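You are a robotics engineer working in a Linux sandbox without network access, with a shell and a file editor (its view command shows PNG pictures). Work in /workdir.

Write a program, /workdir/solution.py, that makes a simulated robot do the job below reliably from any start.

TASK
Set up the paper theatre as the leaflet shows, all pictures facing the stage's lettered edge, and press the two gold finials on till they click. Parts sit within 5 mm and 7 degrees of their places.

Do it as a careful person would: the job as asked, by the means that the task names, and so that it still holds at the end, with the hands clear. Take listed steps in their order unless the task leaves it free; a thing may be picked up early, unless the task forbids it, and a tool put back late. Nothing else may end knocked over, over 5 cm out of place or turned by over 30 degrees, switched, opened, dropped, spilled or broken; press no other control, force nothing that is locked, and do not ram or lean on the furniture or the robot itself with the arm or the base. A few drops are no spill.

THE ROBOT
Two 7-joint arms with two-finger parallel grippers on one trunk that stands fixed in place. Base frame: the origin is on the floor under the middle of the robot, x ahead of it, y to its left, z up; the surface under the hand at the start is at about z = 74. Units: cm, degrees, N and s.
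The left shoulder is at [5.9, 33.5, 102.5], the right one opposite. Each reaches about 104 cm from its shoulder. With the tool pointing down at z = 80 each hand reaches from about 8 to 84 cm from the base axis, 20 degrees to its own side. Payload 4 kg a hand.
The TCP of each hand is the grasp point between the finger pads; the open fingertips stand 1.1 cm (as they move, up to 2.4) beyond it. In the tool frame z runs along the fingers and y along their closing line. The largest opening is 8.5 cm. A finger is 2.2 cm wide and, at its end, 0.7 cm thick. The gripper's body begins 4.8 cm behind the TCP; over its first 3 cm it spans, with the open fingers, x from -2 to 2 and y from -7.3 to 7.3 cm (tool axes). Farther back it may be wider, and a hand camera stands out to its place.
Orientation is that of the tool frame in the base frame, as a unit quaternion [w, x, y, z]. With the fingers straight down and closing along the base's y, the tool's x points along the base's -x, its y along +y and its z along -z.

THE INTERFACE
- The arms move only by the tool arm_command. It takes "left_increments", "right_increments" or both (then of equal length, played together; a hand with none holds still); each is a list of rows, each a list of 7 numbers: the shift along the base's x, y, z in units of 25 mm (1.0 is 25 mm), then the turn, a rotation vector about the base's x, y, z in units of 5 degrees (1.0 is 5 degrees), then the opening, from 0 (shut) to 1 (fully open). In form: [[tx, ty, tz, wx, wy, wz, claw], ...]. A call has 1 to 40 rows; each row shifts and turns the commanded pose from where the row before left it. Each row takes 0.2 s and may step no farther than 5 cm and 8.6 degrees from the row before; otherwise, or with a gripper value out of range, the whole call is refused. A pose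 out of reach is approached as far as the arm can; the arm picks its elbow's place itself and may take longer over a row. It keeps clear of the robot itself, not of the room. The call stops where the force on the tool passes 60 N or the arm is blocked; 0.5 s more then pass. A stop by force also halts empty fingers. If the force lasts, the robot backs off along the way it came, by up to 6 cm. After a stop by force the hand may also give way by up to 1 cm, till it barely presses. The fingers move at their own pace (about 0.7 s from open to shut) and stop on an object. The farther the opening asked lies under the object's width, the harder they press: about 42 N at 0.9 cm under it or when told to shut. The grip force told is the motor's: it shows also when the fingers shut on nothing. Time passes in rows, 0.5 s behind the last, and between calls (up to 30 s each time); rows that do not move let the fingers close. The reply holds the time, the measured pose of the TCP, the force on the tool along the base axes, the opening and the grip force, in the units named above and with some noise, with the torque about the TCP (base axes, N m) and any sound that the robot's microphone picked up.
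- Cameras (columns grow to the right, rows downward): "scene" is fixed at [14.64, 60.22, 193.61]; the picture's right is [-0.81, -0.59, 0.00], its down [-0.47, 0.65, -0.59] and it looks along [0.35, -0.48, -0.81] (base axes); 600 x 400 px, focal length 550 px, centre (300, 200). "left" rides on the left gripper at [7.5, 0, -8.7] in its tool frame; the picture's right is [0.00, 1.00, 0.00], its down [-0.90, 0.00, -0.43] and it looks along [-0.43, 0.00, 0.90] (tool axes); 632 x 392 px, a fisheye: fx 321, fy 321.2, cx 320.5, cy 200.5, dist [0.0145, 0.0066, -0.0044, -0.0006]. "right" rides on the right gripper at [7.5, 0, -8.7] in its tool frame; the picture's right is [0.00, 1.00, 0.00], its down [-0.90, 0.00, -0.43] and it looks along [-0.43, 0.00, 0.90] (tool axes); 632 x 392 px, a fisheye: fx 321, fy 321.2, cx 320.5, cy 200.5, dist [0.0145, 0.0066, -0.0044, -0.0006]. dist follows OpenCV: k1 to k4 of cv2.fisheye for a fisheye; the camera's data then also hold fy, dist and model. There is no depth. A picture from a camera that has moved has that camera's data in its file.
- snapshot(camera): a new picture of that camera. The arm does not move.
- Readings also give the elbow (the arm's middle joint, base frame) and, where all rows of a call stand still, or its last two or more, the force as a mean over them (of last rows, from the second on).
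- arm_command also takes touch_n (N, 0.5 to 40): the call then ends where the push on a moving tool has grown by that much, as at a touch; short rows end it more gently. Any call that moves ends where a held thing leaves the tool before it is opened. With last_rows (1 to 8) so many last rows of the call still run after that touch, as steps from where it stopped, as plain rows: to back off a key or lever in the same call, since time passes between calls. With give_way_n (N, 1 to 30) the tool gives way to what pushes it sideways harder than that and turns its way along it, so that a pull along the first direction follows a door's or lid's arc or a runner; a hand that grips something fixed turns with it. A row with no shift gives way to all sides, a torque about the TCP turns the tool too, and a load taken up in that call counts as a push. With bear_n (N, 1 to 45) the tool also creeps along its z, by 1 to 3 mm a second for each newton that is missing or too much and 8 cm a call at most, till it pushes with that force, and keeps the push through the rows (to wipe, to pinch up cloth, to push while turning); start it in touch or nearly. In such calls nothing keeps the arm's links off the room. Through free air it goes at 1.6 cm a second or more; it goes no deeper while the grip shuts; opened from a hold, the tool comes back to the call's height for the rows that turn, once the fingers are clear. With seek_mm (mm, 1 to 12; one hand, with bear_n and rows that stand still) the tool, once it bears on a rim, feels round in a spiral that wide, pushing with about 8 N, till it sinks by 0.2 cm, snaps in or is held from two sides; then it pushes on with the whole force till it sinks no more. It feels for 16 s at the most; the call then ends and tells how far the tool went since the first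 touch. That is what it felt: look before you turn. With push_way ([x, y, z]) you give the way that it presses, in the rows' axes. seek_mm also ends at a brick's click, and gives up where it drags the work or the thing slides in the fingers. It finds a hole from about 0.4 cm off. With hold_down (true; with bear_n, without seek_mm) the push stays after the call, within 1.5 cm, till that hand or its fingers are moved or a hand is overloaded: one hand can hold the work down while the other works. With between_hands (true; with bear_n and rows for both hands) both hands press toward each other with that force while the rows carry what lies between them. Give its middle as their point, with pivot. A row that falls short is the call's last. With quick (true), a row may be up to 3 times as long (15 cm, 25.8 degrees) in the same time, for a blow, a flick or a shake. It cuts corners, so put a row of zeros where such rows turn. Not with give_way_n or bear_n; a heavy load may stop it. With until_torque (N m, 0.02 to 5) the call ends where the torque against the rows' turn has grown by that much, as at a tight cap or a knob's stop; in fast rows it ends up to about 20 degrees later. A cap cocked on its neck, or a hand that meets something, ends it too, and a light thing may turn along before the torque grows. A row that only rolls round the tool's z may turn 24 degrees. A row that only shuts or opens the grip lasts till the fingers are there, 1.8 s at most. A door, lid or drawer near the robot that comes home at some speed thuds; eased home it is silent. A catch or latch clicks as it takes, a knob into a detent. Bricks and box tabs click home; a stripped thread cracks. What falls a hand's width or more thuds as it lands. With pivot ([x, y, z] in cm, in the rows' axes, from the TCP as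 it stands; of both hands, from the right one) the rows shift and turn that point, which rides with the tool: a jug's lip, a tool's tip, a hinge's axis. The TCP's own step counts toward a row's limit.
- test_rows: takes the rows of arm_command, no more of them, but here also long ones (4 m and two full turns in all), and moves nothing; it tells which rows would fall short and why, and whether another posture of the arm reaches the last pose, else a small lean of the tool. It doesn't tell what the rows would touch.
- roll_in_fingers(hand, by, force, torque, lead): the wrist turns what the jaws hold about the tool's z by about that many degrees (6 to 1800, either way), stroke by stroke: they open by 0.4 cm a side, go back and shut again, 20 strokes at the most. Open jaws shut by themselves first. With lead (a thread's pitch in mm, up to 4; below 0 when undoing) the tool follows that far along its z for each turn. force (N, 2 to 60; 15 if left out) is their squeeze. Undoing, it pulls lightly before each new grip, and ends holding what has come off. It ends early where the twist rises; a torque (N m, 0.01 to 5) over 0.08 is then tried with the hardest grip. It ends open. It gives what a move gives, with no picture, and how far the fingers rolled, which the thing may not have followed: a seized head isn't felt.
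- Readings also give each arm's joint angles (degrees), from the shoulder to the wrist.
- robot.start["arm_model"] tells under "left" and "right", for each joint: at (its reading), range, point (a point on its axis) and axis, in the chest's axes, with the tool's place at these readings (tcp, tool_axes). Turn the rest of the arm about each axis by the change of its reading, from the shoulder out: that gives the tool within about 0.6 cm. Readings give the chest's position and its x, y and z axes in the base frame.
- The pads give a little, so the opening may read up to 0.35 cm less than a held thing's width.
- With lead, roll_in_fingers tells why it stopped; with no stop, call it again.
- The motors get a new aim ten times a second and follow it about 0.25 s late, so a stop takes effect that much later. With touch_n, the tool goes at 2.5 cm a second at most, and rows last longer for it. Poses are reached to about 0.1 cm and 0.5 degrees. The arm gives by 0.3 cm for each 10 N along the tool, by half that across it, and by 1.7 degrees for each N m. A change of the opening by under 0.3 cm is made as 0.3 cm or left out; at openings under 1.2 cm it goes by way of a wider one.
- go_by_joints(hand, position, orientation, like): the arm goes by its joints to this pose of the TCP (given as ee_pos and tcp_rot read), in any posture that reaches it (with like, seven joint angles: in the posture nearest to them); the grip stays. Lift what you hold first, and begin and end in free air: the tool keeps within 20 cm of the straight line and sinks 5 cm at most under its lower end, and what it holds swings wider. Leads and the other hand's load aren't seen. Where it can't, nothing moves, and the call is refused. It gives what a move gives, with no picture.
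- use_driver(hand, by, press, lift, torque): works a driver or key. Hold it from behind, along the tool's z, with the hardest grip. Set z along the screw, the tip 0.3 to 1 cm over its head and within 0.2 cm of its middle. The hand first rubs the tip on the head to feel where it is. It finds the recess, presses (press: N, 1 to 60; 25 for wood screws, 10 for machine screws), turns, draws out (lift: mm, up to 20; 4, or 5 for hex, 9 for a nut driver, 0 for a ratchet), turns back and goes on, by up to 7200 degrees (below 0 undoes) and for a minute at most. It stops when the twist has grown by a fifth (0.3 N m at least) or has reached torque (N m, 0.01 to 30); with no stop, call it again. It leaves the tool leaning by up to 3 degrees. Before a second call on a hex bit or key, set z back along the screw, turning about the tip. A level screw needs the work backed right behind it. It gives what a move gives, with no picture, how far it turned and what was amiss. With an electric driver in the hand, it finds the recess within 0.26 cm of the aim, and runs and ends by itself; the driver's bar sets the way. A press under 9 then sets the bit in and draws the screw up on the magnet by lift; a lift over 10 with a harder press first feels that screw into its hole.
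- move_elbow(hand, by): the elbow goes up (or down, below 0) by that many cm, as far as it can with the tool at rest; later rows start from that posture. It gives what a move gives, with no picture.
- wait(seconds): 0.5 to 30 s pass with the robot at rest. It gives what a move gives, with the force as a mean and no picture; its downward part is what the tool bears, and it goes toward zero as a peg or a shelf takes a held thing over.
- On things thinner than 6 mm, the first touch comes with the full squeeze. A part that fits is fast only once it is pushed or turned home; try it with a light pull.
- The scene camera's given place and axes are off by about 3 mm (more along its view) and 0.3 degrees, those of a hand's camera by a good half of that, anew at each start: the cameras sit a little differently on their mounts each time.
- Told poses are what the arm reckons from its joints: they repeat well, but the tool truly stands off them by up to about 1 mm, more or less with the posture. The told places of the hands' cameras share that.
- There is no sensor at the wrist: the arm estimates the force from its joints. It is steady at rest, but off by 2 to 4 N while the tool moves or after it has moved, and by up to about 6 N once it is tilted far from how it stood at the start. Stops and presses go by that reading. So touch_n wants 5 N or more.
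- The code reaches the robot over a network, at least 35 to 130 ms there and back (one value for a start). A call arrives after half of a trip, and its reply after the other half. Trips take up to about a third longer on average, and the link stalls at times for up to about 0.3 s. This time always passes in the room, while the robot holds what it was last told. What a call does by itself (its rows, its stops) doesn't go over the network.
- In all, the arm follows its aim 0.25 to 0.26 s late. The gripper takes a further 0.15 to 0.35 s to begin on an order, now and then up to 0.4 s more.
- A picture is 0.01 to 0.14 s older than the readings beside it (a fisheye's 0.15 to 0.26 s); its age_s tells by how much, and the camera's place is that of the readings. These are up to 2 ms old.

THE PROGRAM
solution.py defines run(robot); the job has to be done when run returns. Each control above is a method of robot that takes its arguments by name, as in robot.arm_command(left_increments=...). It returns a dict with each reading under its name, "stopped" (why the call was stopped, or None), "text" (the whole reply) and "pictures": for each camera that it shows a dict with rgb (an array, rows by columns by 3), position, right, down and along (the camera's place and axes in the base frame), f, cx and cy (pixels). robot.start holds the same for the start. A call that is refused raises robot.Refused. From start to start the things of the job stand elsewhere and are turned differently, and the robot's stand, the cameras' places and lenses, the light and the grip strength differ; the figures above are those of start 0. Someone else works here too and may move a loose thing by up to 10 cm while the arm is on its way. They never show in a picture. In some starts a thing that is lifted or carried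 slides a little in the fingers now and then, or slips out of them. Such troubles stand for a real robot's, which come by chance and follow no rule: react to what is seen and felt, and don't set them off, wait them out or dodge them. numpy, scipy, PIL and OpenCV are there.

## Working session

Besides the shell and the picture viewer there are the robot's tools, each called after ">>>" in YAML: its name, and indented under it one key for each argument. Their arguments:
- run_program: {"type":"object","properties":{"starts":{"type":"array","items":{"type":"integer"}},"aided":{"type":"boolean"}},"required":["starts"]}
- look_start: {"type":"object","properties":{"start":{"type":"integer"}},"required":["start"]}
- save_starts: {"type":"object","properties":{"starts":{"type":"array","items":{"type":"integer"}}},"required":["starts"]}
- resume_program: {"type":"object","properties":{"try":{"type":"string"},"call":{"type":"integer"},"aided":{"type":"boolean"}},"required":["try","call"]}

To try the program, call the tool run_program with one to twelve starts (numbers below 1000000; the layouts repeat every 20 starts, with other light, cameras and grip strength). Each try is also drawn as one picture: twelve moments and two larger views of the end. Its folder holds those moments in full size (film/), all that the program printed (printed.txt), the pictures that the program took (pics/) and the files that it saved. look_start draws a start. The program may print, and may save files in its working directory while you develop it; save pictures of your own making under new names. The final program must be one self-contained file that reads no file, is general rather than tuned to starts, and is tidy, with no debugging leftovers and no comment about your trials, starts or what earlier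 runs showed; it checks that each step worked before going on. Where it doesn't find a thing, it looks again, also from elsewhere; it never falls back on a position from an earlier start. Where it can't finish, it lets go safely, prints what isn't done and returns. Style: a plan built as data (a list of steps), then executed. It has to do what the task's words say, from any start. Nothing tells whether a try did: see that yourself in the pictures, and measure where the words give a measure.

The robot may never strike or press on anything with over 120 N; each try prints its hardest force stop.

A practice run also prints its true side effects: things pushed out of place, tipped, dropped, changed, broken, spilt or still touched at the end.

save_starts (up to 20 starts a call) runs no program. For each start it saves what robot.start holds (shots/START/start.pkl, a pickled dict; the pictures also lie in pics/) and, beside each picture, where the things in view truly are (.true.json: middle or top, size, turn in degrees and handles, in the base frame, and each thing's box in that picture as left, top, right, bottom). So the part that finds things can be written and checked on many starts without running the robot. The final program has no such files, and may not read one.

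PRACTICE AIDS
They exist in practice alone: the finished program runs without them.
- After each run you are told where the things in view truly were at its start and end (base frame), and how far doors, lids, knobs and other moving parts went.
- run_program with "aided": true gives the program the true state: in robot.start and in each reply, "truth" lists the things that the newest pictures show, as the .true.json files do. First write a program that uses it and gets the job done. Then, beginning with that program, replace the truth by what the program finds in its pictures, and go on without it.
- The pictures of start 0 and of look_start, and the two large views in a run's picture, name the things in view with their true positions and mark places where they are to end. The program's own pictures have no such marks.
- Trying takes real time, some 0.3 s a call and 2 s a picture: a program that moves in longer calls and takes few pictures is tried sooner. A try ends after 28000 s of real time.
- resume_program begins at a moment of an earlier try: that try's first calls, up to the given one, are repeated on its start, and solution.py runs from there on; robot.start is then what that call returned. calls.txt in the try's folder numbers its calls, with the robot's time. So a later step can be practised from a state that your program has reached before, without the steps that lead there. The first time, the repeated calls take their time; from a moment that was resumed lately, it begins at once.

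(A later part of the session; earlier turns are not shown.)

View /workdir/tmp/v.png

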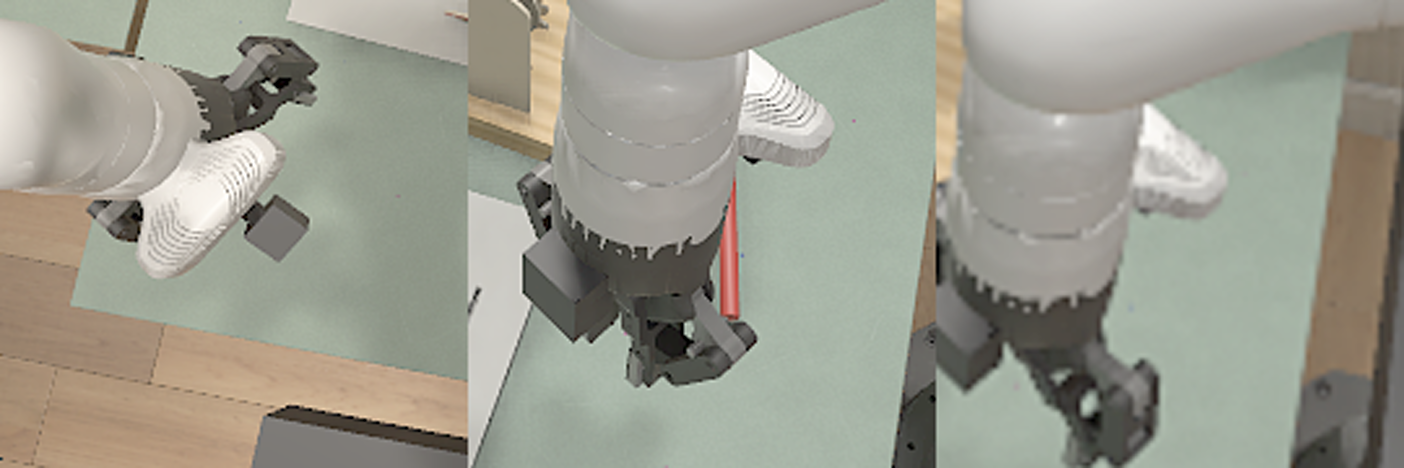

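```bash
cd /workdir && cp tmp/solution_032.py solution.py && wc -l src/*.py && cat build.sh && cat src/a_geometry.py src/b_hand.py
```

```text
   157 src/a_geometry.py
   158 src/b_hand.py
   290 src/c_vision.py
   482 src/d_parts.py
   414 src/e_motion.py
   333 src/f_looking.py
   502 src/g_skills.py
    90 src/h_plan.py
   154 src/z_debug.py
  2580 total
#!/bin/bash
# build.sh [extra files...]: joins the sources into solution.py
cd /workdir && cat src/[a-h]_*.py "$@" > solution.py && python3 -m py_compile solution.py
"""Sets up the paper theatre: cut-outs into their slots, then posts, arch and finials.

Lengths are in cm and angles in degrees, in the robot's base frame unless a name says otherwise.
A pose is a 4 x 4 matrix. Every part has its own frame with z up and its picture facing -y.
"""
from collections import namedtuple
from contextlib import suppress
from functools import cache, partial
from heapq import heappop, heappush
from itertools import cycle, groupby, islice, pairwise, product, starmap

import cv2
import numpy as np
from scipy.optimize import least_squares
from scipy.spatial.transform import Rotation

HANDS = ("left", "right")
OTHER = {"left": "right", "right": "left"}
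UP = np.array([0.0, 0.0, 1.0])


class Trouble(Exception):
    """A step can't go on the way it was begun."""


class Unseen(Trouble):
    """A thing can't be seen from the side that was asked for."""


class Declined(Trouble):
    """The robot has refused a move."""


# ---------------------------------------------------------------- geometry

def turn(axis, degrees):
    """The rotation about the x (0), y (1) or z (2) axis, as a pose."""
    c, s = np.cos(np.radians(degrees)), np.sin(np.radians(degrees))
    i, j = (axis + 1) % 3, (axis + 2) % 3
    pose = np.eye(4)
    pose[i, i], pose[i, j], pose[j, i], pose[j, j] = c, -s, s, c
    return pose


def shift(x=0.0, y=0.0, z=0.0):
    pose = np.eye(4)
    pose[:3, 3] = x, y, z
    return pose


def placed(x, y, z, yaw=0.0):
    return shift(x, y, z) @ turn(2, yaw)


def raised(pose, height):
    return shift(z=height) @ pose


def nudge(six):
    """The pose made of a shift and a rotation vector in degrees."""
    pose = shift(*six[:3])
    pose[:3, :3] = cv2.Rodrigues(np.radians(np.asarray(six[3:], float)))[0]
    return pose


def inverse(pose):
    back = np.eye(4)
    back[:3, :3] = pose[:3, :3].T
    back[:3, 3] = -pose[:3, :3].T @ pose[:3, 3]
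    return back


def apply(pose, points):
    return np.asarray(points, float) @ pose[:3, :3].T + pose[:3, 3]


def rotvec(matrix):
    return np.degrees(cv2.Rodrigues(np.ascontiguousarray(matrix[:3, :3]))[0].ravel())


def yaw_of(pose):
    return np.degrees(np.arctan2(pose[1, 0], pose[0, 0]))


def wrap(degrees):
    return (degrees + 180.0) % 360.0 - 180.0


def norm(vectors):
    return np.linalg.norm(vectors, axis=-1)


def unit(vectors):
    return vectors / (norm(vectors)[..., None] + 1e-12)


def gap(one, other):
    """How far two poses lie apart: (cm, degrees)."""
    return norm(one[:3, 3] - other[:3, 3]), norm(rotvec(inverse(one) @ other))


def between(one, other, share):
    step = inverse(one) @ other
    return one @ nudge(share * np.concatenate([step[:3, 3], rotvec(step)]))


class Boxes:
    """A set of oriented boxes."""

    def __init__(self, poses=(), halves=()):
        self.poses = np.array(poses, float).reshape(-1, 4, 4)
        self.halves = np.array(halves, float).reshape(-1, 3)

    @classmethod
    def spanning(cls, *spans):
        """Upright boxes from (x0, x1, y0, y1, z0, z1)."""
        spans = np.array(spans, float).reshape(-1, 3, 2)
        return cls([shift(*middle) for middle in spans.mean(2)], np.abs(np.diff(spans)) / 2)

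    def __add__(self, other):
        return Boxes(np.concatenate([self.poses, other.poses]), np.concatenate([self.halves, other.halves]))

    def moved(self, pose):
        return Boxes(pose @ self.poses, self.halves)

    def _local(self, points):
        return (points[None] - self.poses[:, None, :3, 3]) @ self.poses[:, :3, :3]

    def distance(self, points):
        """The least distance of any point from any box, below 0 inside."""
        if not len(points) or not len(self.poses):
            return np.inf
        beyond = np.abs(self._local(points)) - self.halves[:, None]
        deepest = beyond.max(2).min()
        return deepest if deepest < 0 else np.sqrt((np.maximum(beyond, 0) ** 2).sum(2).min())

    def hide(self, eye, points, margin=0.15):
        """Which points have a box between them and the eye."""
        if not len(self.poses):
            return np.zeros(len(points), bool)
        origin = self._local(eye[None])
        way = self._local(points) - origin
        way[np.abs(way) < 1e-9] = 1e-9
        half = self.halves[:, None] + margin
        low, high = (-half - origin) / way, (half - origin) / way
        enter, leave = np.minimum(low, high).max(2), np.maximum(low, high).min(2)
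        return ((enter < leave) & (enter > 0) & (enter < 1)).any(0)

    def outline(self, spacing=2.0):
        """Points along the boxes' edges."""
        points = [np.zeros((0, 3))]
        for pose, half in zip(self.poses, self.halves):
            for axis, a, b in product(range(3), (-1, 1), (-1, 1)):
                along = np.linspace(-1, 1, int(2 * half[axis] / spacing) + 2)
                edge = np.roll(np.stack([along, a + 0 * along, b + 0 * along], 1), axis, 1)
                points.append(apply(pose, edge * half))
        return np.concatenate(points)


# ---------------------------------------------------------------- the hand and the arm

def tool_pose(aim):
    """An aim is (x, y, z, yaw, tilt, lean). Tilt swings the tool about its closing line, lean across it."""
    return shift(*aim[:3]) @ turn(2, aim[3]) @ turn(0, aim[5]) @ turn(1, 180 - aim[4])


def aim_of(pose):
    yaw, lean = np.arctan2(-pose[0, 1], pose[1, 1]), np.arcsin(np.clip(pose[2, 1], -1, 1))
    return np.array([*pose[:3, 3], *np.degrees([yaw, np.arctan2(-pose[2, 0], -pose[2, 2]), lean])])


def pose_of(position, quaternion):
    pose = shift(*position)
    pose[:3, :3] = Rotation.from_quat(np.roll(quaternion, -1)).as_matrix()
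    return pose


def pose_from_axes(position, axes):
    pose = shift(*position)
    pose[:3, :3] = Rotation.from_matrix(np.transpose(axes)).as_matrix()
    return pose


def finger_swing(opening):
    return np.arcsin((opening / 2 - 0.55) / 5.75)


def fingertip(opening):
    """How far the fingertips stand beyond the TCP."""
    return 2.42 + 5.75 * (np.cos(finger_swing(opening)) - 1)


def strut(start, end, half_width, half_thickness):
    """A box between two points (y, z) of the tool's closing plane."""
    way = np.subtract(end, start)
    pose = shift(0, *(np.add(start, end) / 2)) @ turn(0, np.degrees(np.arctan2(way[1], way[0])))
    return Boxes([pose], [(half_width, norm(way) / 2 + 0.3, half_thickness)])


class Gripper:
    """The bulk of a hand in its tool frame, at one opening."""

    known = {}

    def __init__(self, opening):
        a, tip = opening / 2, fingertip(opening)
        drive = np.radians(40) - finger_swing(opening)
        knuckle = (3.06 + 3.15 * np.cos(drive) + 0.38 * np.sin(drive), -8.3 + 3.15 * np.sin(drive) - 0.38 * np.cos(drive))
        finger = (Boxes.spanning((-0.85, 0.85, a, a + 0.7, tip - 1, tip), (-1.1, 1.1, a, a + 0.7, tip - 1, tip - 0.25),
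                                 (-1.1, 1.1, a, a + 1.35, tip - 3.7, tip - 0.65),
                                 (-1.55, 1.55, a + 0.15, a + 1.7, tip - 5.6, tip - 3.7))
                  + strut((a + 2.55, tip - 5.05), knuckle, 1.4, 0.6)
                  + strut((a + 0.9, tip - 4.4), (1.32, -7.7), 1.95, 0.6) + strut((3.06, -8.3), knuckle, 1.2, 0.7))
        self.fingers = finger + finger.moved(turn(2, 180))
        self.body = Boxes.spanning((-2, 2, -3.5, 3.5, -8, -4.8), (-3.8, 3.8, -4.4, 4.4, -15, -7.8),
                                   (-4.7, 4.7, -4.7, 4.7, -35, -15), (3, 11, -2.6, 2.6, -14, -7),
                                   (0, 9.5, -5, 5, -21, -14))
        self.boxes = self.fingers + self.body
        self.points = self.boxes.outline(2.5)

    @classmethod
    def at(cls, opening):
        opening = round(float(np.clip(opening, 0, 8.5)), 1)
        if opening not in cls.known:
            cls.known[opening] = cls(opening)
        return cls.known[opening]


class Chain:
    """An arm's joints. It follows a tool pose with the least joint motion, as the robot does."""

    def __init__(self, model, chest):
        self.zero, self.limits = np.radians(model["at"]), np.radians(model["range"])
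        self.limits[5, 0] = np.radians(6)       # a straight wrist would swing the elbow out
        self.points, self.axes = apply(chest, model["point"]), unit(np.array(model["axis"]) @ chest[:3, :3].T)
        self.tool = chest @ pose_from_axes(model["tcp"], model["tool_axes"])
        self.cross = np.array([np.cross(np.eye(3), axis) for axis in self.axes])
        self.shoulder, self.roll_sense = self.points[1], -np.sign(self.axes[6] @ self.tool[:3, 2])
        self.wrist = apply(inverse(self.tool), self.points[5])
        self.upper, self.lower = norm(self.points[3] - self.points[1]), norm(self.points[5] - self.points[3])
        self.length = self.upper + self.lower

    def forward(self, joints):
        """The tool's pose, and each joint's place and axis."""
        angles = (joints - self.zero)[:, None, None]
        moves = np.tile(np.eye(4), (7, 1, 1))
        moves[:, :3, :3] += np.sin(angles) * self.cross + (1 - np.cos(angles)) * self.cross @ self.cross
        moves[:, :3, 3] = self.points - (moves[:, :3, :3] @ self.points[..., None])[..., 0]
        for index in range(1, 7):
            moves[index] = moves[index - 1] @ moves[index]
        places = (moves[:, :3, :3] @ self.points[..., None])[..., 0] + moves[:, :3, 3]
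        return moves[6] @ self.tool, places, (moves[:, :3, :3] @ self.axes[..., None])[..., 0]

    def spare(self, pose):
        """How much farther the arm could stretch at this tool pose."""
        return self.length - norm(apply(pose, self.wrist) - self.shoulder)

    def bends(self, pose):
        """About how the joints but the last would stand at this tool pose, with the elbow up."""
        stretch = apply(pose, self.wrist) - self.shoulder
        span, line = min(norm(stretch), self.length - 1e-3), unit(stretch)
        side = unit(np.cross(UP, line))
        along = (span ** 2 + self.upper ** 2 - self.lower ** 2) / (2 * span)
        elbow = along * line + np.sqrt(max(self.upper ** 2 - along ** 2, 0)) * np.cross(line, side)
        forearm, way, sense = unit(stretch - elbow), pose[:3, 2], self.axes[0, 2]
        return np.array([sense * np.arctan2(line[1], line[0]), np.arctan2(elbow @ np.cross(side, UP), elbow[2]), 0,
                         np.arccos(unit(elbow) @ forearm), -sense * np.arctan2(way @ side, way @ np.cross(side, forearm)),
                         np.arccos(way @ forearm), 0])

    def ease(self, pose):
        """About how many degrees elbow and wrist would have left at this tool pose, with the elbow up."""
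        joints = self.bends(pose)[3:6]
        return np.degrees(min((self.limits[3:6, 1] - np.abs(joints)).min(), joints[2] - self.limits[5, 0]))

    def posture(self, pose, twist):
        """The joints at this tool pose with the elbow up, but for so much twist of the upper arm; or None."""
        joints = self.bends(pose)
        joints[[2, 6]] = np.radians([twist, -self.roll_sense * yaw_of(inverse(self.forward(joints)[0]) @ pose)])
        joints = self.follow(joints, pose, np.arange(7) != 2)[0]
        return None if joints is None else np.radians(wrap(np.degrees(joints)))

    def drawn_in(self, pose, spare):
        """The pose, leant by up to 8 degrees and then moved toward the shoulder till the arm has so much to spare."""
        for _ in range(2):
            excess, stretch = spare - self.spare(pose), apply(inverse(pose), self.shoulder) - self.wrist
            if excess <= 0:
                return pose
            axis = np.cross(self.wrist, unit(stretch))
            pose = pose @ nudge((0, 0, 0, *unit(axis) * min(4, np.degrees(excess / norm(axis)))))
        stretch = apply(pose, self.wrist) - self.shoulder
        excess = norm(stretch[:2]) - np.sqrt(max((self.length - spare) ** 2 - stretch[2] ** 2, 0))
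        return shift(*(-max(excess, 0) * unit(stretch[:2]))) @ pose

    def follow(self, joints, pose, free=True):
        """The joints after a short move of the free ones to this pose (None if it isn't reached) and the joints' places."""
        for _ in range(12):
            tool, places, axes = self.forward(joints)
            error = np.concatenate([(pose[:3, 3] - tool[:3, 3]) / 100, np.radians(rotvec(pose @ inverse(tool)))])
            if np.abs(error).max() < 8e-4:
                return joints, places
            jacobian = free * np.concatenate([np.cross(axes, tool[:3, 3] - places) / 100, axes], 1).T
            change = jacobian.T @ np.linalg.solve(jacobian @ jacobian.T + 2e-5 * np.eye(6), error)
            joints = joints + change * min(1.0, 0.15 / np.abs(change).max())
        return None, places

    def room(self, joints):
        """How many degrees the joints have left, the elbow's stretch apart."""
        left = np.minimum(joints - self.limits[:, 0], self.limits[:, 1] - joints)
        left[3] = self.limits[3, 1] - joints[3] if joints[3] > self.limits[3, 0] else 0.0
        return np.degrees(left.min())


def along_links(places):
    """Points along the upper arm and the forearm."""
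    return np.concatenate([np.linspace(places[1], places[3], 7)[2:-1], np.linspace(places[3], places[5], 6)])
```

```bash
cd /workdir && cat src/d_parts.py src/e_motion.py
```

```text
# ---------------------------------------------------------------- the kit

TABLE_Z = 74.0
TAB = 1.2                       # how deep a tab or a post's foot sits in a board
STAGE_SIZE, BOARD_SIZE = (29.0, 20.5, 3.0), (26.0, 30.0, 1.6)
POST_RADIUS, PEG_RADIUS, POST_SHOULDER, POST_HEIGHT, POST_DEPTH = 0.7, 0.4, 16.8, 19.0, 2.2
POST_X, POST_Y = 12.5, -7.85    # the post holes in the stage, along its lettered edge
BAR = (13.8, 1.0, 1.0)          # half length, half width and thickness of the arch's bar
BAND = (15.57, 16.0)            # the gold band round a post
TIP_RADIUS, CHAMFER = 0.225, 0.25
BALL_RADIUS, BALL_HEIGHT = 1.09, 1.5
COLLAR_RADIUS, NECK_RADIUS, COLLAR_HEIGHT, SOCKET_RADIUS = 0.85, 0.75, 0.7, 0.42

CREAM, WHITE, GRASS, LEAF = (205, 195, 170), (200, 198, 188), (95, 135, 55), (65, 120, 60)
RED, BROWN, YELLOW, PINK = (175, 58, 46), (115, 75, 45), (205, 170, 35), (200, 85, 140)
PURPLE, FIR, SKY, SAND = (100, 50, 125), (45, 100, 80), (110, 145, 170), (205, 178, 125)
BRIGHTER, DARKER = (1, 0, 0), (-1, 0, 0)
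FROM_RED, TO_RED, FROM_GOLD = (0.3, -1, -0.35), (-0.3, 1, -0.3), (0, -0.35, -1)


def oval(x, z, across, up, angle=0.0, arc=360):
    steps = np.radians(np.linspace(0, arc, 33))[:32 if arc == 360 else 33]
    flat = np.stack([across * np.cos(steps), up * np.sin(steps)], 1)
    return flat @ turn(2, angle)[:2, :2].T + (x, z)


def dome(x, z, across, up):
    return oval(x, z, across, up, arc=180)


def panel(x0, x1, z0, z1):
    return np.array([(x0, z0), (x1, z0), (x1, z1), (x0, z1)], float)


def gable(half, z0, z1):
    return np.array([(-half, z0), (half, z0), (0, z1)], float)


def petals(colour, z, count, radius, length, width):
    angles = 90 + np.arange(count) * 360 / count
    return [(colour, oval(radius * np.cos(np.radians(a)), z + radius * np.sin(np.radians(a)), length, width, a))
            for a in angles]


TUFT = [(GRASS, dome(0, 1.3, 2.2, 0.9))]
STALK = TUFT + [(LEAF, panel(-0.27, 0.27, 2.2, 5.0))] + [(LEAF, oval(1.12 * s, 3.2, 1.27, 0.5, 33 * s)) for s in (-1, 1)]

# What each cut-out shows, back to front, and the point (x, z) of it that fingers take.
PICTURES = {
    "backdrop": [(SKY, np.concatenate([[(-10.85, 1.3), (10.85, 1.3)], dome(0, 13.1, 10.85, 3.1)])),
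                 ((110, 140, 65), dome(-4.3, 1.3, 6.3, 4.0)), (GRASS, dome(4.8, 1.3, 5.8, 3.0)),
                 (YELLOW, oval(0, 13.1, 1.5, 1.5)), (WHITE, oval(-6.2, 13.35, 2.4, 0.8)),
                 (WHITE, oval(-6.6, 13.95, 1.2, 0.8)), (WHITE, oval(6.0, 13.5, 2.4, 0.8)),
                 (WHITE, oval(5.6, 14.1, 1.2, 0.8))],
    "apple tree": TUFT + [(BROWN, panel(-0.6, 0.6, 2.2, 6.0)), ((95, 150, 70), oval(0, 8.95, 2.9, 3.45))]
                  + [(RED, oval(x, z, 0.42, 0.42)) for x, z in ((0, 8.7), (-1.4, 7.9), (1, 7.1), (1.6, 9.5), (-0.8, 10.5))],
    "cottage": [((190, 115, 50), panel(-2.6, 2.6, 1.3, 6.6)), ((130, 65, 45), gable(2.95, 6.55, 9.95)),
                ((55, 90, 125), panel(-0.65, 0.65, 1.3, 3.95)), ((200, 190, 130), panel(-1.9, -0.7, 4.55, 6.0)),
                ((200, 190, 130), panel(0.7, 1.9, 4.55, 6.0)), ((200, 190, 130), oval(0, 7.8, 0.5, 0.5))],
    "fir tree": TUFT + [(BROWN, panel(-0.52, 0.52, 2.15, 2.8)), (FIR, gable(2.85, 2.75, 7.6)),
                        (FIR, gable(2.35, 5.35, 10.1)), (FIR, gable(1.7, 7.95, 12.5))],
    "pink flower": STALK + petals(PINK, 6.35, 5, 1.35, 1.08, 0.85) + [(YELLOW, oval(0, 6.35, 0.55, 0.55))],
    "tulip": STALK + [(PURPLE, oval(0.72 * s, 6.4, 1.1, 1.85, -10 * s)) for s in (-1, 1)]
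             + [(PURPLE, oval(0, 6.55, 1.0, 2.0))],
    "sunflower": STALK + petals(YELLOW, 6.35, 10, 1.5, 0.93, 0.52) + [(BROWN, oval(0, 6.35, 0.92, 0.92))],
    "snail": [(SAND, dome(0, 1.3, 2.7, 1.0)), ((150, 100, 55), oval(-0.4, 3.45, 1.8, 1.85)),
              (SAND, oval(2.1, 2.7, 0.62, 1.25, -12))],
    "toadstool": [(GRASS, dome(0, 1.3, 2.15, 0.62)), (CREAM, panel(-0.72, 0.72, 1.9, 2.9)), (RED, dome(0, 2.88, 2.62, 2.5))]
                 + [(WHITE, oval(x, z, 0.3, 0.3)) for x, z in ((-1.4, 3.7), (1.4, 3.7), (0, 4.5), (-0.1, 3.4))],
    "arch": [(RED, dome(0, 1.25, 9.9, 3.35)), ((215, 195, 145), oval(0, 2.8, 4.4, 1.05))],
}
HANDLES = {"backdrop": (0, 13.6), "apple tree": (0, 9.6), "cottage": (0, 7.0), "fir tree": (0, 9.3),
           "pink flower": (0, 6.4), "tulip": (0, 6.5), "sunflower": (0, 6.4), "snail": (-0.3, 3.4),
           "toadstool": (0, 3.3), "arch": (0, 2.7)}

# Where the kit's two boards carry their parts: (x, y, z, yaw) on each board's top.
BOARDS = {
    "scenery board": {"backdrop": (0, 11, -TAB), "cottage": (6.5, 3, -TAB), "fir tree": (-4.5, 3, -TAB),
                      "sunflower": (-3, -4, -TAB), "tulip": (7.5, -4, -TAB), "toadstool": (4, -11, -TAB)},
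    "arch board": {"apple tree": (-8.5, 9, -TAB), "pink flower": (-8.5, 0.5, -TAB), "snail": (-8.5, -8, -TAB),
                   "first post": (0.5, 3.5, -TAB), "second post": (0.5, 10.5, -TAB), "arch": (8.3, 0, 1.2, -90)},
}
RAILS = Boxes.spanning((5.8, 10.8, -8.5, -7.5, 0, 1.2), (5.8, 10.8, 7.5, 8.5, 0, 1.2))

# The stage's slots, (x, y) on its top with the lettered edge toward -y, as the leaflet fills them.
SLOTS = {"backdrop": (0, 8.15), "apple tree": (-7.2, 4.35), "cottage": (0, 4.35), "fir tree": (7.2, 4.35),
         "pink flower": (-6.8, -0.05), "tulip": (0, -0.05), "sunflower": (6.8, -0.05),
         "snail": (-4.2, -4.65), "toadstool": (4.2, -4.65)}
POSTS, FINIALS = ("first post", "second post"), ("first finial", "second finial")
PLACES = {name: shift(x, y, -TAB) for name, (x, y) in SLOTS.items()}
PLACES["arch"] = shift(0, POST_Y, POST_SHOULDER - POST_DEPTH)
for post, finial, side in zip(POSTS, FINIALS, (1, -1)):
    PLACES[post] = shift(side * POST_X, POST_Y, -POST_DEPTH)
    PLACES[finial] = raised(PLACES[post], POST_SHOULDER + BAR[2] + BALL_HEIGHT)


def tab_half(name):
    return 8.0 if name == "backdrop" else 1.5


def slab_edges(size, to_table, eye):
    """The rim of a slab's top: against its own darker side where that shows, else against the table."""
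    sides = []
    for outward in np.array([(1, 0, 0), (0, 1, 0), (-1, 0, 0), (0, -1, 0)], float):
        middle, along = outward * size / 2, np.cross(UP, outward) * size / 2
        shown = (eye - middle) @ outward / norm(eye - middle) * size[2] > 0.12
        sides.append(Edges.line(middle - along, middle + along, outward,
                                DARKER if shown else to_table, 1.0 if shown else 0.4, spacing=0.7))
    return Edges.joined(sides)


def slot_edges(x, y, half):
    return Edges.joined([Edges.line((x - half + 0.2, y + 0.19 * s, -0.08), (x + half - 0.2, y + 0.19 * s, -0.08),
                                    (0, s, 0), BRIGHTER, spacing=0.7 if half > 2 else 0.35) for s in (-1, 1)]
                        + [Edges.of([(x + half * s, y, -0.08)] * 2, (0, 1, 0), (s, 0, 0), BRIGHTER) for s in (-1, 1)])


STAGE_HOLLOWS = Edges.joined([slot_edges(x, y, tab_half(name) + 0.05) for name, (x, y) in SLOTS.items()]
                             + [Edges.ring((s * POST_X, POST_Y, -0.08), 0.75, BRIGHTER) for s in (-1, 1)])
WOOD_TO_TABLE, GREY_TO_TABLE = (-0.3, -0.45, -0.5), (-0.2, -0.25, 0.0)


def cylinder_edges(radius, z0, z1, eye, step, trust=1.0, spacing=0.3, taper=0.0):
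    """The two sides of an upright cylinder, thinner by taper at its top, as the eye sees them."""
    toward = unit(eye * (1, 1, 0))
    back = np.clip((radius - taper * (eye[2] - z0) / (z1 - z0)) / max(norm(eye[:2]), 1e-3), -0.9, 0.9)
    sides = [back * toward + s * np.sqrt(1 - back ** 2) * np.cross(UP, toward) for s in (-1, 1)]
    return Edges.joined([Edges.line(radius * side + z0 * UP, (radius - taper) * side + z1 * UP, side, step, trust, spacing)
                         for side in sides])


def arc_edges(z, radius, toward, outward, step, trust=1.0):
    """The part of a ring round the z axis that lies toward a point."""
    ring = Edges.ring(z * UP, radius, step, trust, 24)
    return ring._replace(outward=0 * ring.outward + outward).only(ring.outward @ unit(toward * (1, 1, 0)) > 0.45)


def ball_edges(middle, radius, eye, step, trust=1.0, count=28):
    """The outline of a ball as the eye sees it."""
    toward = unit(eye - middle)
    back = radius / norm(eye - middle)
    first = unit(np.cross(toward, (0.6, 0.8, 0.01)))
    angle = np.arange(count)[:, None] * 2 * np.pi / count
    around = np.cos(angle) * first + np.sin(angle) * np.cross(toward, first)
    outward = back * toward + np.sqrt(1 - back ** 2) * around
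    return Edges.of(middle + radius * outward, np.cross(toward, around), around, step, trust)


class Thing:
    """Something on the table: its look (edges), its bulk (boxes, points) and where it was last seen (pose)."""

    def __init__(self, name, boxes, points):
        self.name, self.boxes, self.points = name, boxes, points
        self.base, self.local, self.settled = None, None, False

    @property
    def pose(self):
        if self.base is None:
            return self.local
        return None if self.base.pose is None else self.base.pose @ self.local

    def firm_points(self):
        """Its surface as an obstacle."""
        return apply(self.pose, self.points)

    def put(self, pose, base=None, settled=False):
        """Notes where it is; with a base it rides along when that is seen to have moved."""
        self.base, self.local, self.settled = base, pose if base is None else inverse(base.pose) @ pose, settled


class Leaflet(Thing):
    """An A3 sheet that leans back; its frame lies in the middle of its foot."""

    def __init__(self):
        lean = turn(0, -32)
        super().__init__("leaflet", Boxes.spanning((-21.5, 21.5, -0.5, 12, 0, 30.5)).moved(lean), np.zeros((0, 3)))
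        corners = np.array([(-21, 0, 0), (21, 0, 0), (21, 0, 29.7), (-21, 0, 29.7)])
        self.rim = Edges.joined([Edges.line(start, end, np.cross((0, 1, 0), end - start), DARKER, spacing=1.0)
                                 for start, end in zip(corners, np.roll(corners, -1, 0))]).moved(lean)

    def edges(self, eye):
        return self.rim


class Patch(Thing):
    """A piece of the table to be looked over."""

    def __init__(self, x, y, radius=10.0):
        super().__init__("table", Boxes(), np.zeros((0, 3)))
        self.focus, self.radius = np.zeros(3), radius
        self.put(shift(x, y, TABLE_Z + 3.2))

    def edges(self, eye):
        return Edges.joined([Edges.ring(self.focus, share * self.radius, BRIGHTER) for share in (0.4, 0.9)])


class Slab(Thing):
    """The stage or a board; its frame lies in the middle of its top."""

    def __init__(self, name, size, to_table, hollows=None, extras=Boxes()):
        x, y, z = size
        boxes = Boxes.spanning((-x / 2, x / 2, -y / 2, y / 2, -z, 0)) + extras
        super().__init__(name, boxes, boxes.outline(1.5))
        self.size, self.to_table, self.hollows = np.array(size), to_table, hollows
        self.top, self.focus = TABLE_Z + z, np.zeros(3)

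    def edges(self, eye):
        rim = slab_edges(self.size, self.to_table, eye)
        return rim if self.hollows is None else Edges.joined([rim, self.hollows])


def grip_at(x, z, beyond, flip, tilt, thickness):
    """The tool's pose in a part's frame with the fingertips so far beyond the point (x, z)."""
    return tool_pose((x, 0, z, flip, tilt, 0)) @ shift(z=beyond - fingertip(thickness))


class Part(Thing):
    """A thing to be set in the stage.

    It offers grips (tool poses in its frame, with their merit) and variants (turns of it that change nothing
    or next to nothing, with their cost). Its leeway is how far it may stand off its place; depth is how far
    it goes into that place, and slack how much of that may be missing when it is let go. Its falls are the
    ways it may come to rest when dropped (tipped over, turned in its plane), the likeliest first. Its pecks
    are the offsets (along the fingers' faces, across them) that are tried both ways when it doesn't go in.
    """

    slack, lost_at = 0.8, None
    pecks = ((0, 0.17), (0.27, 0), (0.22, 0.14), (0.22, -0.14), (0, 0.3), (0, 0.09))

    def lose(self, pose):
        """Notes that it has gone from this pose."""
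        self.put(None)
        self.lost_at = apply(pose, self.focus)[:2]

    def all_edges(self, eye):
        return self.edges(eye)

    def waiting(self, put):
        """Where the tool waits, to look, before it goes to this pose."""
        return raised(put, self.depth + 1)

    def in_fingers(self, view, pose):
        """Its pose, corrected by as much as the camera of the hand that holds it can see."""
        return pose


class CutOut(Part):
    """A flat picture with a tab; its frame lies in the middle of the tab's lower edge."""

    thickness, depth, leeway, scale = 0.3, TAB, (0.2, 0.1, 0.03, 2.0, 0.3, 0.3), 50
    falls = [(-90, 0), (90, 0), *product((-72, 72), range(0, 360, 90)), *product((0,), range(0, 360, 24)),
             *product((-46, 46, -22, 22), range(0, 360, 45))]

    def __init__(self, name, extras=Boxes()):
        self.layers, self.extras, (x, z) = PICTURES[name], extras, HANDLES[name]
        if name in SLOTS:
            self.layers = [(CREAM, panel(-tab_half(name) + 0.1, tab_half(name) - 0.1, 0.1, 1.3))] + self.layers
        self.paint = np.full((18 * self.scale, 24 * self.scale), -1, np.int32)
        for index, (_, shape) in enumerate(self.layers):
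            cv2.fillPoly(self.paint, [self._cells(shape)], index)
        filled = cv2.dilate((self.paint >= 0).astype(np.uint8), cv2.getStructuringElement(cv2.MORPH_ELLIPSE, (13, 13)))
        self.rim = cv2.findContours(filled, cv2.RETR_EXTERNAL, cv2.CHAIN_APPROX_NONE)[0][0][::4, 0] / self.scale - (12, 1)
        inner = np.argwhere(filled[::self.scale, ::self.scale])[:, ::-1] - (12, 1)
        flat = np.concatenate([self.rim[::5], inner])
        low, high = flat.min(0), flat.max(0)
        super().__init__(name, Boxes.spanning((low[0], high[0], -0.15, 0.15, low[1], high[1])) + extras,
                         np.concatenate([np.insert(flat, 1, 0, 1), extras.outline(0.7)]))
        self.face = Edges.joined([self._layer_edges(index) for index in range(len(self.layers))])
        self.focus = np.array([0, 0, 0.6 * high[1]])
        self.variants = [(shift(z=TAB) @ turn(0, np.clip(lean, -2, 2)) @ shift(z=z - TAB)
                          @ turn(0, lean - np.clip(lean, -2, 2)) @ shift(z=-z), abs(lean))
                         for lean in (0, -2, 2, -3.5, 3.5, -5, 5, -7, 7)]
        grips = [(grip_at(x, z, beyond, flip, tilt, self.thickness), tilt)
                 for beyond, flip, tilt in product((1.7, 1.1, 0.5, -0.1, -0.7), (0, 180), range(-40, 41, 10))]
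        self.grips = [(grip, min(self._covered(grip), 6) / 2 - abs(tilt) / 25) for grip, tilt in grips
                      if self._covered(grip) > 2.3 and self._clears(grip)]

    def firm_points(self):
        """Settled in the stage it has play: whichever way it leans, it gives way to a hand that works in front of it."""
        if not self.settled or self.name not in SLOTS:
            return super().firm_points()
        return apply(self.base.pose @ PLACES[self.name] @ turn(0, -1.5), self.points)
< truncated lines 285-619 >
...ll.distance(apply(tool, load)))

    def link_room(self, places):
        links = along_links(places)
        return min(self.all.distance(links), norm(links[:, None] - self.links).min() - LINK_RADIUS) - LINK_RADIUS


def detours(start, goal):
    """The corners that lead away from two aims: ever higher, nearer to the robot and farther from the wall."""
    low, found = min(start[2], goal[2]), {}
    for rise, back in sorted(product((0, 1.5, 4, 7, 10, 13, 16, 20, 24, 29, 35), (0, 8, 16, 28)),
                             key=lambda detour: 2 * detour[0] + 1.5 * detour[1]):
        legs = []
        for x, y, z, *angles in (start, goal):
            height = max(z, min(low + rise, 118))
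            drawn = x - np.clip(x - 38, 0, back), y + np.clip(-42 - y, 0, back)
            legs.append(((x, y, z, *angles), (x, y, height, *angles), (*drawn, height, *angles)))
        found[tuple(legs)] = None
    return list(found)


def free_legs(pairs, leave, arrive):
    """The glides away from a start and a goal: first as the detours pair them, then the highest of each with each."""
    yield from ((leave(out), arrive(back)) for out, back in pairs if leave(out) and arrive(back))
    yield from product(*(map(glide, sorted(filter(glide, dict.fromkeys(legs)), key=lambda leg: -leg[-1][2])[:5])
                         for glide, legs in zip((leave, arrive), zip(*pairs))))


def spread(count):
    """The numbers from 1 up to count, coarse to fine, so that a fault shows early."""
    return sorted(range(1, count + 1), key=lambda index: -(index & -index))


class Planner:
    """Finds free ways for one arm with a given opening and load.

    A way is a list of tool poses to glide through. A long one leaps instead where it is in free air, which
    leaves the elbow up; if need be it does so several times, with halts between.
    """

    def __init__(self, arm, obstacles, opening, load=None):
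        self.chain, self.obstacles, self.sway = arm.chain, obstacles, 180 if load is None else SWAY
        self.clearance = partial(obstacles.clearance, opening=opening, load=load)

    def clear_poses(self, corners, end_rooms):
        """Poses along these corners, closer together in narrow places; None if something is in the way."""
        aims, ends = [corners[0]], set()
        for start, end in zip(corners, corners[1:]):
            count = int(np.ceil(max(norm((end - start)[:3]) / STRIDE, norm((end - start)[3:]) / SWING) - 1e-6))
            aims += list(np.linspace(start, end, count + 1)[1:])
            ends.add(len(aims) - 1)
        poses, rooms = {}, {}
        for index in spread(len(aims) - 1):
            pose = self.chain.drawn_in(tool_pose(aims[index]), LEAST_SPARE)
            away = min(0.3 * norm(pose[:2, 3] - end[:2]) + 0.04 * norm(aims[index][3:] - end[3:]) + least
                       for end, least in zip(corners[[0, -1]], end_rooms))
            poses[index], rooms[index] = pose, self.clearance(pose)
            if rooms[index] < min(ROOMY, away):
                return None
        chosen, last = [], 0
        for index in range(1, len(aims)):
            if index in ends or rooms[index] < ROOMY or index - last >= 3:
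                chosen += [poses[index]] * (2 if index in ends else 1)
                last = index
        return chosen

    def glide(self, joints, corners, *end_rooms):
        """Straight moves along these corners: (their poses from the first corner on, the joints at the last), or None."""
        poses, way = self.clear_poses(np.array(corners), end_rooms), [tool_pose(corners[0])]
        if poses is None:
            return None
        joint_room = min(5.0, self.chain.room(joints) - 1)
        link_room = min(0.0, self.obstacles.link_room(self.chain.forward(joints)[1]) - 0.5)
        for pose in poses:
            earlier, (joints, places) = joints, self.chain.follow(joints, pose)
            if joints is None or self.chain.room(joints) < joint_room or self.obstacles.link_room(places) < link_room:
                return None
            count = int(np.degrees(np.abs(joints - earlier)[4:].max()) / WRIST_PACE) + 1
            if count > 4:
                return None
            way += [between(way[-1], pose, index / count) for index in range(1, count)] + [pose]
        return way, joints

    def sways(self, one, other):
        """Whether the way by the joints between two postures would tip the load too far."""
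        ups = np.array([self.chain.forward(joints)[0][2, :3] for joints in np.linspace(one, other, 9)])
        return (ups * unit(np.linspace(ups[0], ups[-1], 9))).sum(1).min() < np.cos(np.radians(self.sway))

    def upright(self, joints):
        """The posture near this one with the fingers pointing straight down, or None."""
        aim = aim_of(self.chain.forward(joints)[0])
        joints = self.chain.follow(joints, tool_pose((*aim[:4], 0, 0)), np.arange(7) != 2)[0]
        return joints if joints is not None and self.chain.room(joints) > 3 else None

    def halts(self, one, other, high):
        """The choices of halts between two postures: high above the table, or so that the tool spins upright."""
        if high:
            return [[np.array([(one[0] + other[0]) / 2, *np.radians(high), end[6]]) for end in (one, other)]]
        if not self.sways(one, other):
            return [[]]
        halts = [halt for halt in map(self.upright, (one, other)) if halt is not None]
        return [[halt] for halt in halts] + [halts]

    def can_leap(self, one, other):
        """Whether the way by the joints between two postures is free, and as straight and level as the robot asks."""
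        if self.sways(one, other):
            return False
        count = int(np.degrees(np.abs(other - one) / (1.4, 1.4, 2, 2, 3.5, 3.5, 3.5)).max()) + 1
        start, end = (self.chain.forward(joints)[0][:3, 3] for joints in (one, other))
        link_room = min(0.0, self.obstacles.link_room(self.chain.forward(one)[1]) - 0.5)
        for index in spread(count + 1):
            tool, places, _ = self.chain.forward(one + (other - one) * (index - 1) / count)
            aside = norm(np.linspace(start, end, 20) - tool[:3, 3]).min()
            if (aside > 17 or tool[2, 3] < min(start[2], end[2]) - 3.5
                    or self.clearance(tool) < ROOMY or self.obstacles.link_room(places) < link_room):
                return False
        return True

    def posture(self, pose, room):
        """The plainest posture at a tool pose that leaves the joints so many degrees and the links free, or None."""
        for twist in TWISTS if self.chain.spare(pose) >= LEAST_SPARE and self.chain.ease(pose) > -20 else ():
            joints = self.chain.posture(pose, twist)
            if (joints is not None and self.chain.room(joints) >= room
                    and self.obstacles.link_room(self.chain.forward(joints)[1]) > 0):
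                return joints
        return None

    def route(self, start, joints, goal, room=8):
        """A free way between two tool poses that leaves the joints so many degrees: (the way, those joints), or None."""
        posture = self.posture(goal, room) if self.clearance(goal) >= TIGHT else None
        if posture is None:
            return None
        first, last, tight = aim_of(start), aim_of(goal), min(TIGHT, self.clearance(start) - 0.05)
        last[3] = first[3] + wrap(last[3] - first[3])
        for out, back in detours(first, last)[:14] if np.degrees(np.abs(posture - joints)).max() < 60 else ():
            found = self.glide(joints, out + back[::-1], tight, TIGHT)
            if found and self.chain.room(found[1]) >= room and abs(np.degrees(found[1] - posture)[2]) < 25:
                return found[0][1:], found[1]
        leave = cache(lambda corners: self.glide(joints, corners, tight, ROOMY))
        arrive = cache(lambda corners: self.glide(posture, corners, TIGHT, ROOMY))
        can_leap = cache(lambda one, other: self.can_leap(np.array(one), np.array(other)))
        for high in (None, *HALTS):
            for (rising, one), (sinking, other) in free_legs(detours(first, last), leave, arrive):
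                for halts in self.halts(one, other, high) if self.chain.spare(sinking[-1]) > 1.5 else ():
                    if all(starmap(can_leap, pairwise(map(tuple, (one, *halts, other))))):
                        leaps = [Leap(self.chain.forward(halt)[0], halt) for halt in halts] + [Leap(sinking[-1], other)]
                        return [*rising[1:], *leaps, *sinking[-2::-1]], posture
        return None


# ---------------------------------------------------------------- the robot

RESTS = {"left": tool_pose((40, 40, 105, 60, 0, 0)), "right": tool_pose((39, -36, 105, -60, 0, 0))}


class Rig:
    """The robot's arms and cameras, and the scene as they have seen it."""

    def __init__(self, robot):
        self.robot, self.scene, self.clicks = robot, Scene(), 0
        self.arms = {hand: Arm(hand, robot.start) for hand in HANDS}

    def other(self, arm):
        return self.arms[OTHER[arm.hand]]

    def obstacles(self, arm, *but):
        return Obstacles(self.scene, self.other(arm), but)

    def view(self, picture, mount=np.zeros(6)):
        return View(picture, mount, sum((arm.bulk(arm.load) for arm in self.arms.values()), Boxes()))

    def snapshot(self, arm):
        """A picture is older than its readings, so the arm first comes to rest."""
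        self.call(arm, arm.sent, self.robot.wait, seconds=0.5)
        return self.view(self.robot.snapshot(camera=arm.hand)["pictures"][arm.hand], arm.mount)

    def call(self, arm, aim, control, **arguments):
        """Sends the arm to an aim by a control of the robot, takes the readings in and sees that the load is still held."""
        try:
            reply = control(**arguments)
        except self.robot.Refused as refusal:
            raise Declined(f"a move was refused: {refusal}")
        for each in self.arms.values():
            each.read(reply)
        feeling, astray = "touch_n" in arguments, (np.array(gap(aim, arm.tool)) > (0.2, 0.6)).any()
        arm.sent = between(aim, arm.tool, 1.0 if reply["stopped"] else 0.0 if feeling else 1.0 if astray else 0.4)
        self.clicks += "snap" in str(reply.get("heard"))
        if arm.load is not None and arm.opening < arm.asked + 0.15:
            lost, arm.load = arm.load, None
            lost.lose(arm.tool @ arm.carried)
            self.set_opening(arm, arm.opening + 1)
            raise Trouble(f"the {lost.name} slipped out of the fingers")
        if not feeling and (reply["stopped"] or gap(aim, arm.tool)[0] > 1.5):
            raise Trouble(reply["stopped"] or f"the {arm.hand} arm fell short")
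        return reply

    def command(self, arm, moves, **options):
        """Plays moves (a shift and a rotation vector each). Only a call that feels its way may end early."""
        steps = []
        for move in np.array(moves, float).reshape(-1, 6):
            count = int(np.ceil(max(norm(move[:3]) / 4.9, norm(move[3:]) / 8.5, 1)))
            steps += [move / count] * count
        for first in range(0, len(steps), 40):
            rows, aim = [], arm.sent
            for step in steps[first:first + 40]:
                rows.append([*(step / (2.5, 2.5, 2.5, 5, 5, 5)).tolist(), float(arm.asked / 8.5)])
                aim = shift(*aim[:3, 3] + step[:3]) @ nudge((0, 0, 0, *step[3:])) @ shift(*-aim[:3, 3]) @ aim
            reply = self.call(arm, aim, self.robot.arm_command, **{f"{arm.hand}_increments": rows}, **options)
            if reply["stopped"]:
                break
        return reply

    def leap(self, arm, pose, joints, halvings=3):
        """Goes by the joints; where the robot finds no way so far, it is given the same way in halves."""
        try:
            self.call(arm, pose, self.robot.go_by_joints, hand=arm.hand, position=pose[:3, 3].tolist(),
                      orientation=np.roll(Rotation.from_matrix(pose[:3, :3]).as_quat(), 1).tolist(),
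                      like=np.degrees(joints).tolist())
        except Declined:
            if not halvings:
                raise
            middle = (arm.joints + joints) / 2
            self.leap(arm, arm.chain.forward(middle)[0], middle, halvings - 1)
            self.leap(arm, pose, joints, halvings - 1)

    def drive(self, arm, poses, still=0, **options):
        """Moves through tool poses."""
        moves = [[*(after[:3, 3] - before[:3, 3]), *rotvec(after @ inverse(before))]
                 for before, after in zip([arm.sent, *poses], poses)]
        return self.command(arm, moves + [np.zeros(6)] * still, **options)

    def slide(self, arm, offset, stride=1.0, **options):
        """Moves straight, by so many cm a row."""
        count = max(1, int(np.ceil(norm(offset) / stride)))
        return self.command(arm, [[*(np.array(offset) / count), 0, 0, 0]] * count, **options)

    def press(self, arm, force):
        """Pushes straight down till the force has grown by so much; the arm is soft, so its aim goes deep."""
        self.slide(arm, -(1.5 + force / 7) * UP, 0.18, touch_n=force)
        arm.sent = arm.tool

    def set_opening(self, arm, opening):
        if abs(opening - arm.asked) > 0.05:
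            arm.asked = opening
            self.command(arm, np.zeros(6))

    def route(self, arm, goal):
        return Planner(arm, self.obstacles(arm), arm.opening, arm.load_points()).route(arm.tool, arm.joints, goal)

    def follow(self, arm, way, **options):
        for leaping, steps in groupby(way, lambda step: isinstance(step, Leap)):
            if leaping:
                for leap in steps:
                    self.leap(arm, *leap)
            elif self.drive(arm, list(steps), still=0 if options else 1, **options)["stopped"]:
                raise Trouble(f"the {arm.hand} hand touched something on its way")

    def go(self, arm, *goals):
        """Goes to the first of these poses to which there is a free way, and tells its index."""
        for index, goal in enumerate(goals):
            route = self.route(arm, goal)
            if route is not None:
                self.follow(arm, route[0])
                return index
        raise Trouble(f"the {arm.hand} hand has no free way")

    def back_off(self, arm):
        """Draws the hand straight up, away from the work and from whatever may stand unseen between its fingers."""
        rise = min(KIT_TOP - arm.bulk().outline()[:, 2].min(), 12)
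        room = partial(self.obstacles(arm).clearance, opening=arm.opening, load=arm.load_points())
        poses = [arm.chain.drawn_in(raised(arm.tool, height), LEAST_SPARE) for height in np.linspace(0, rise, 9)[1:]]
        if rise > 1 and (room(arm.tool) < ROOMY or min(map(room, poses)) > TIGHT):
            self.drive(arm, poses, touch_n=20)

    def rest(self, arm):
        """Takes the hand out of the other's way."""
        if gap(arm.tool, RESTS[arm.hand])[0] > 2:
            self.go(arm, RESTS[arm.hand])
```

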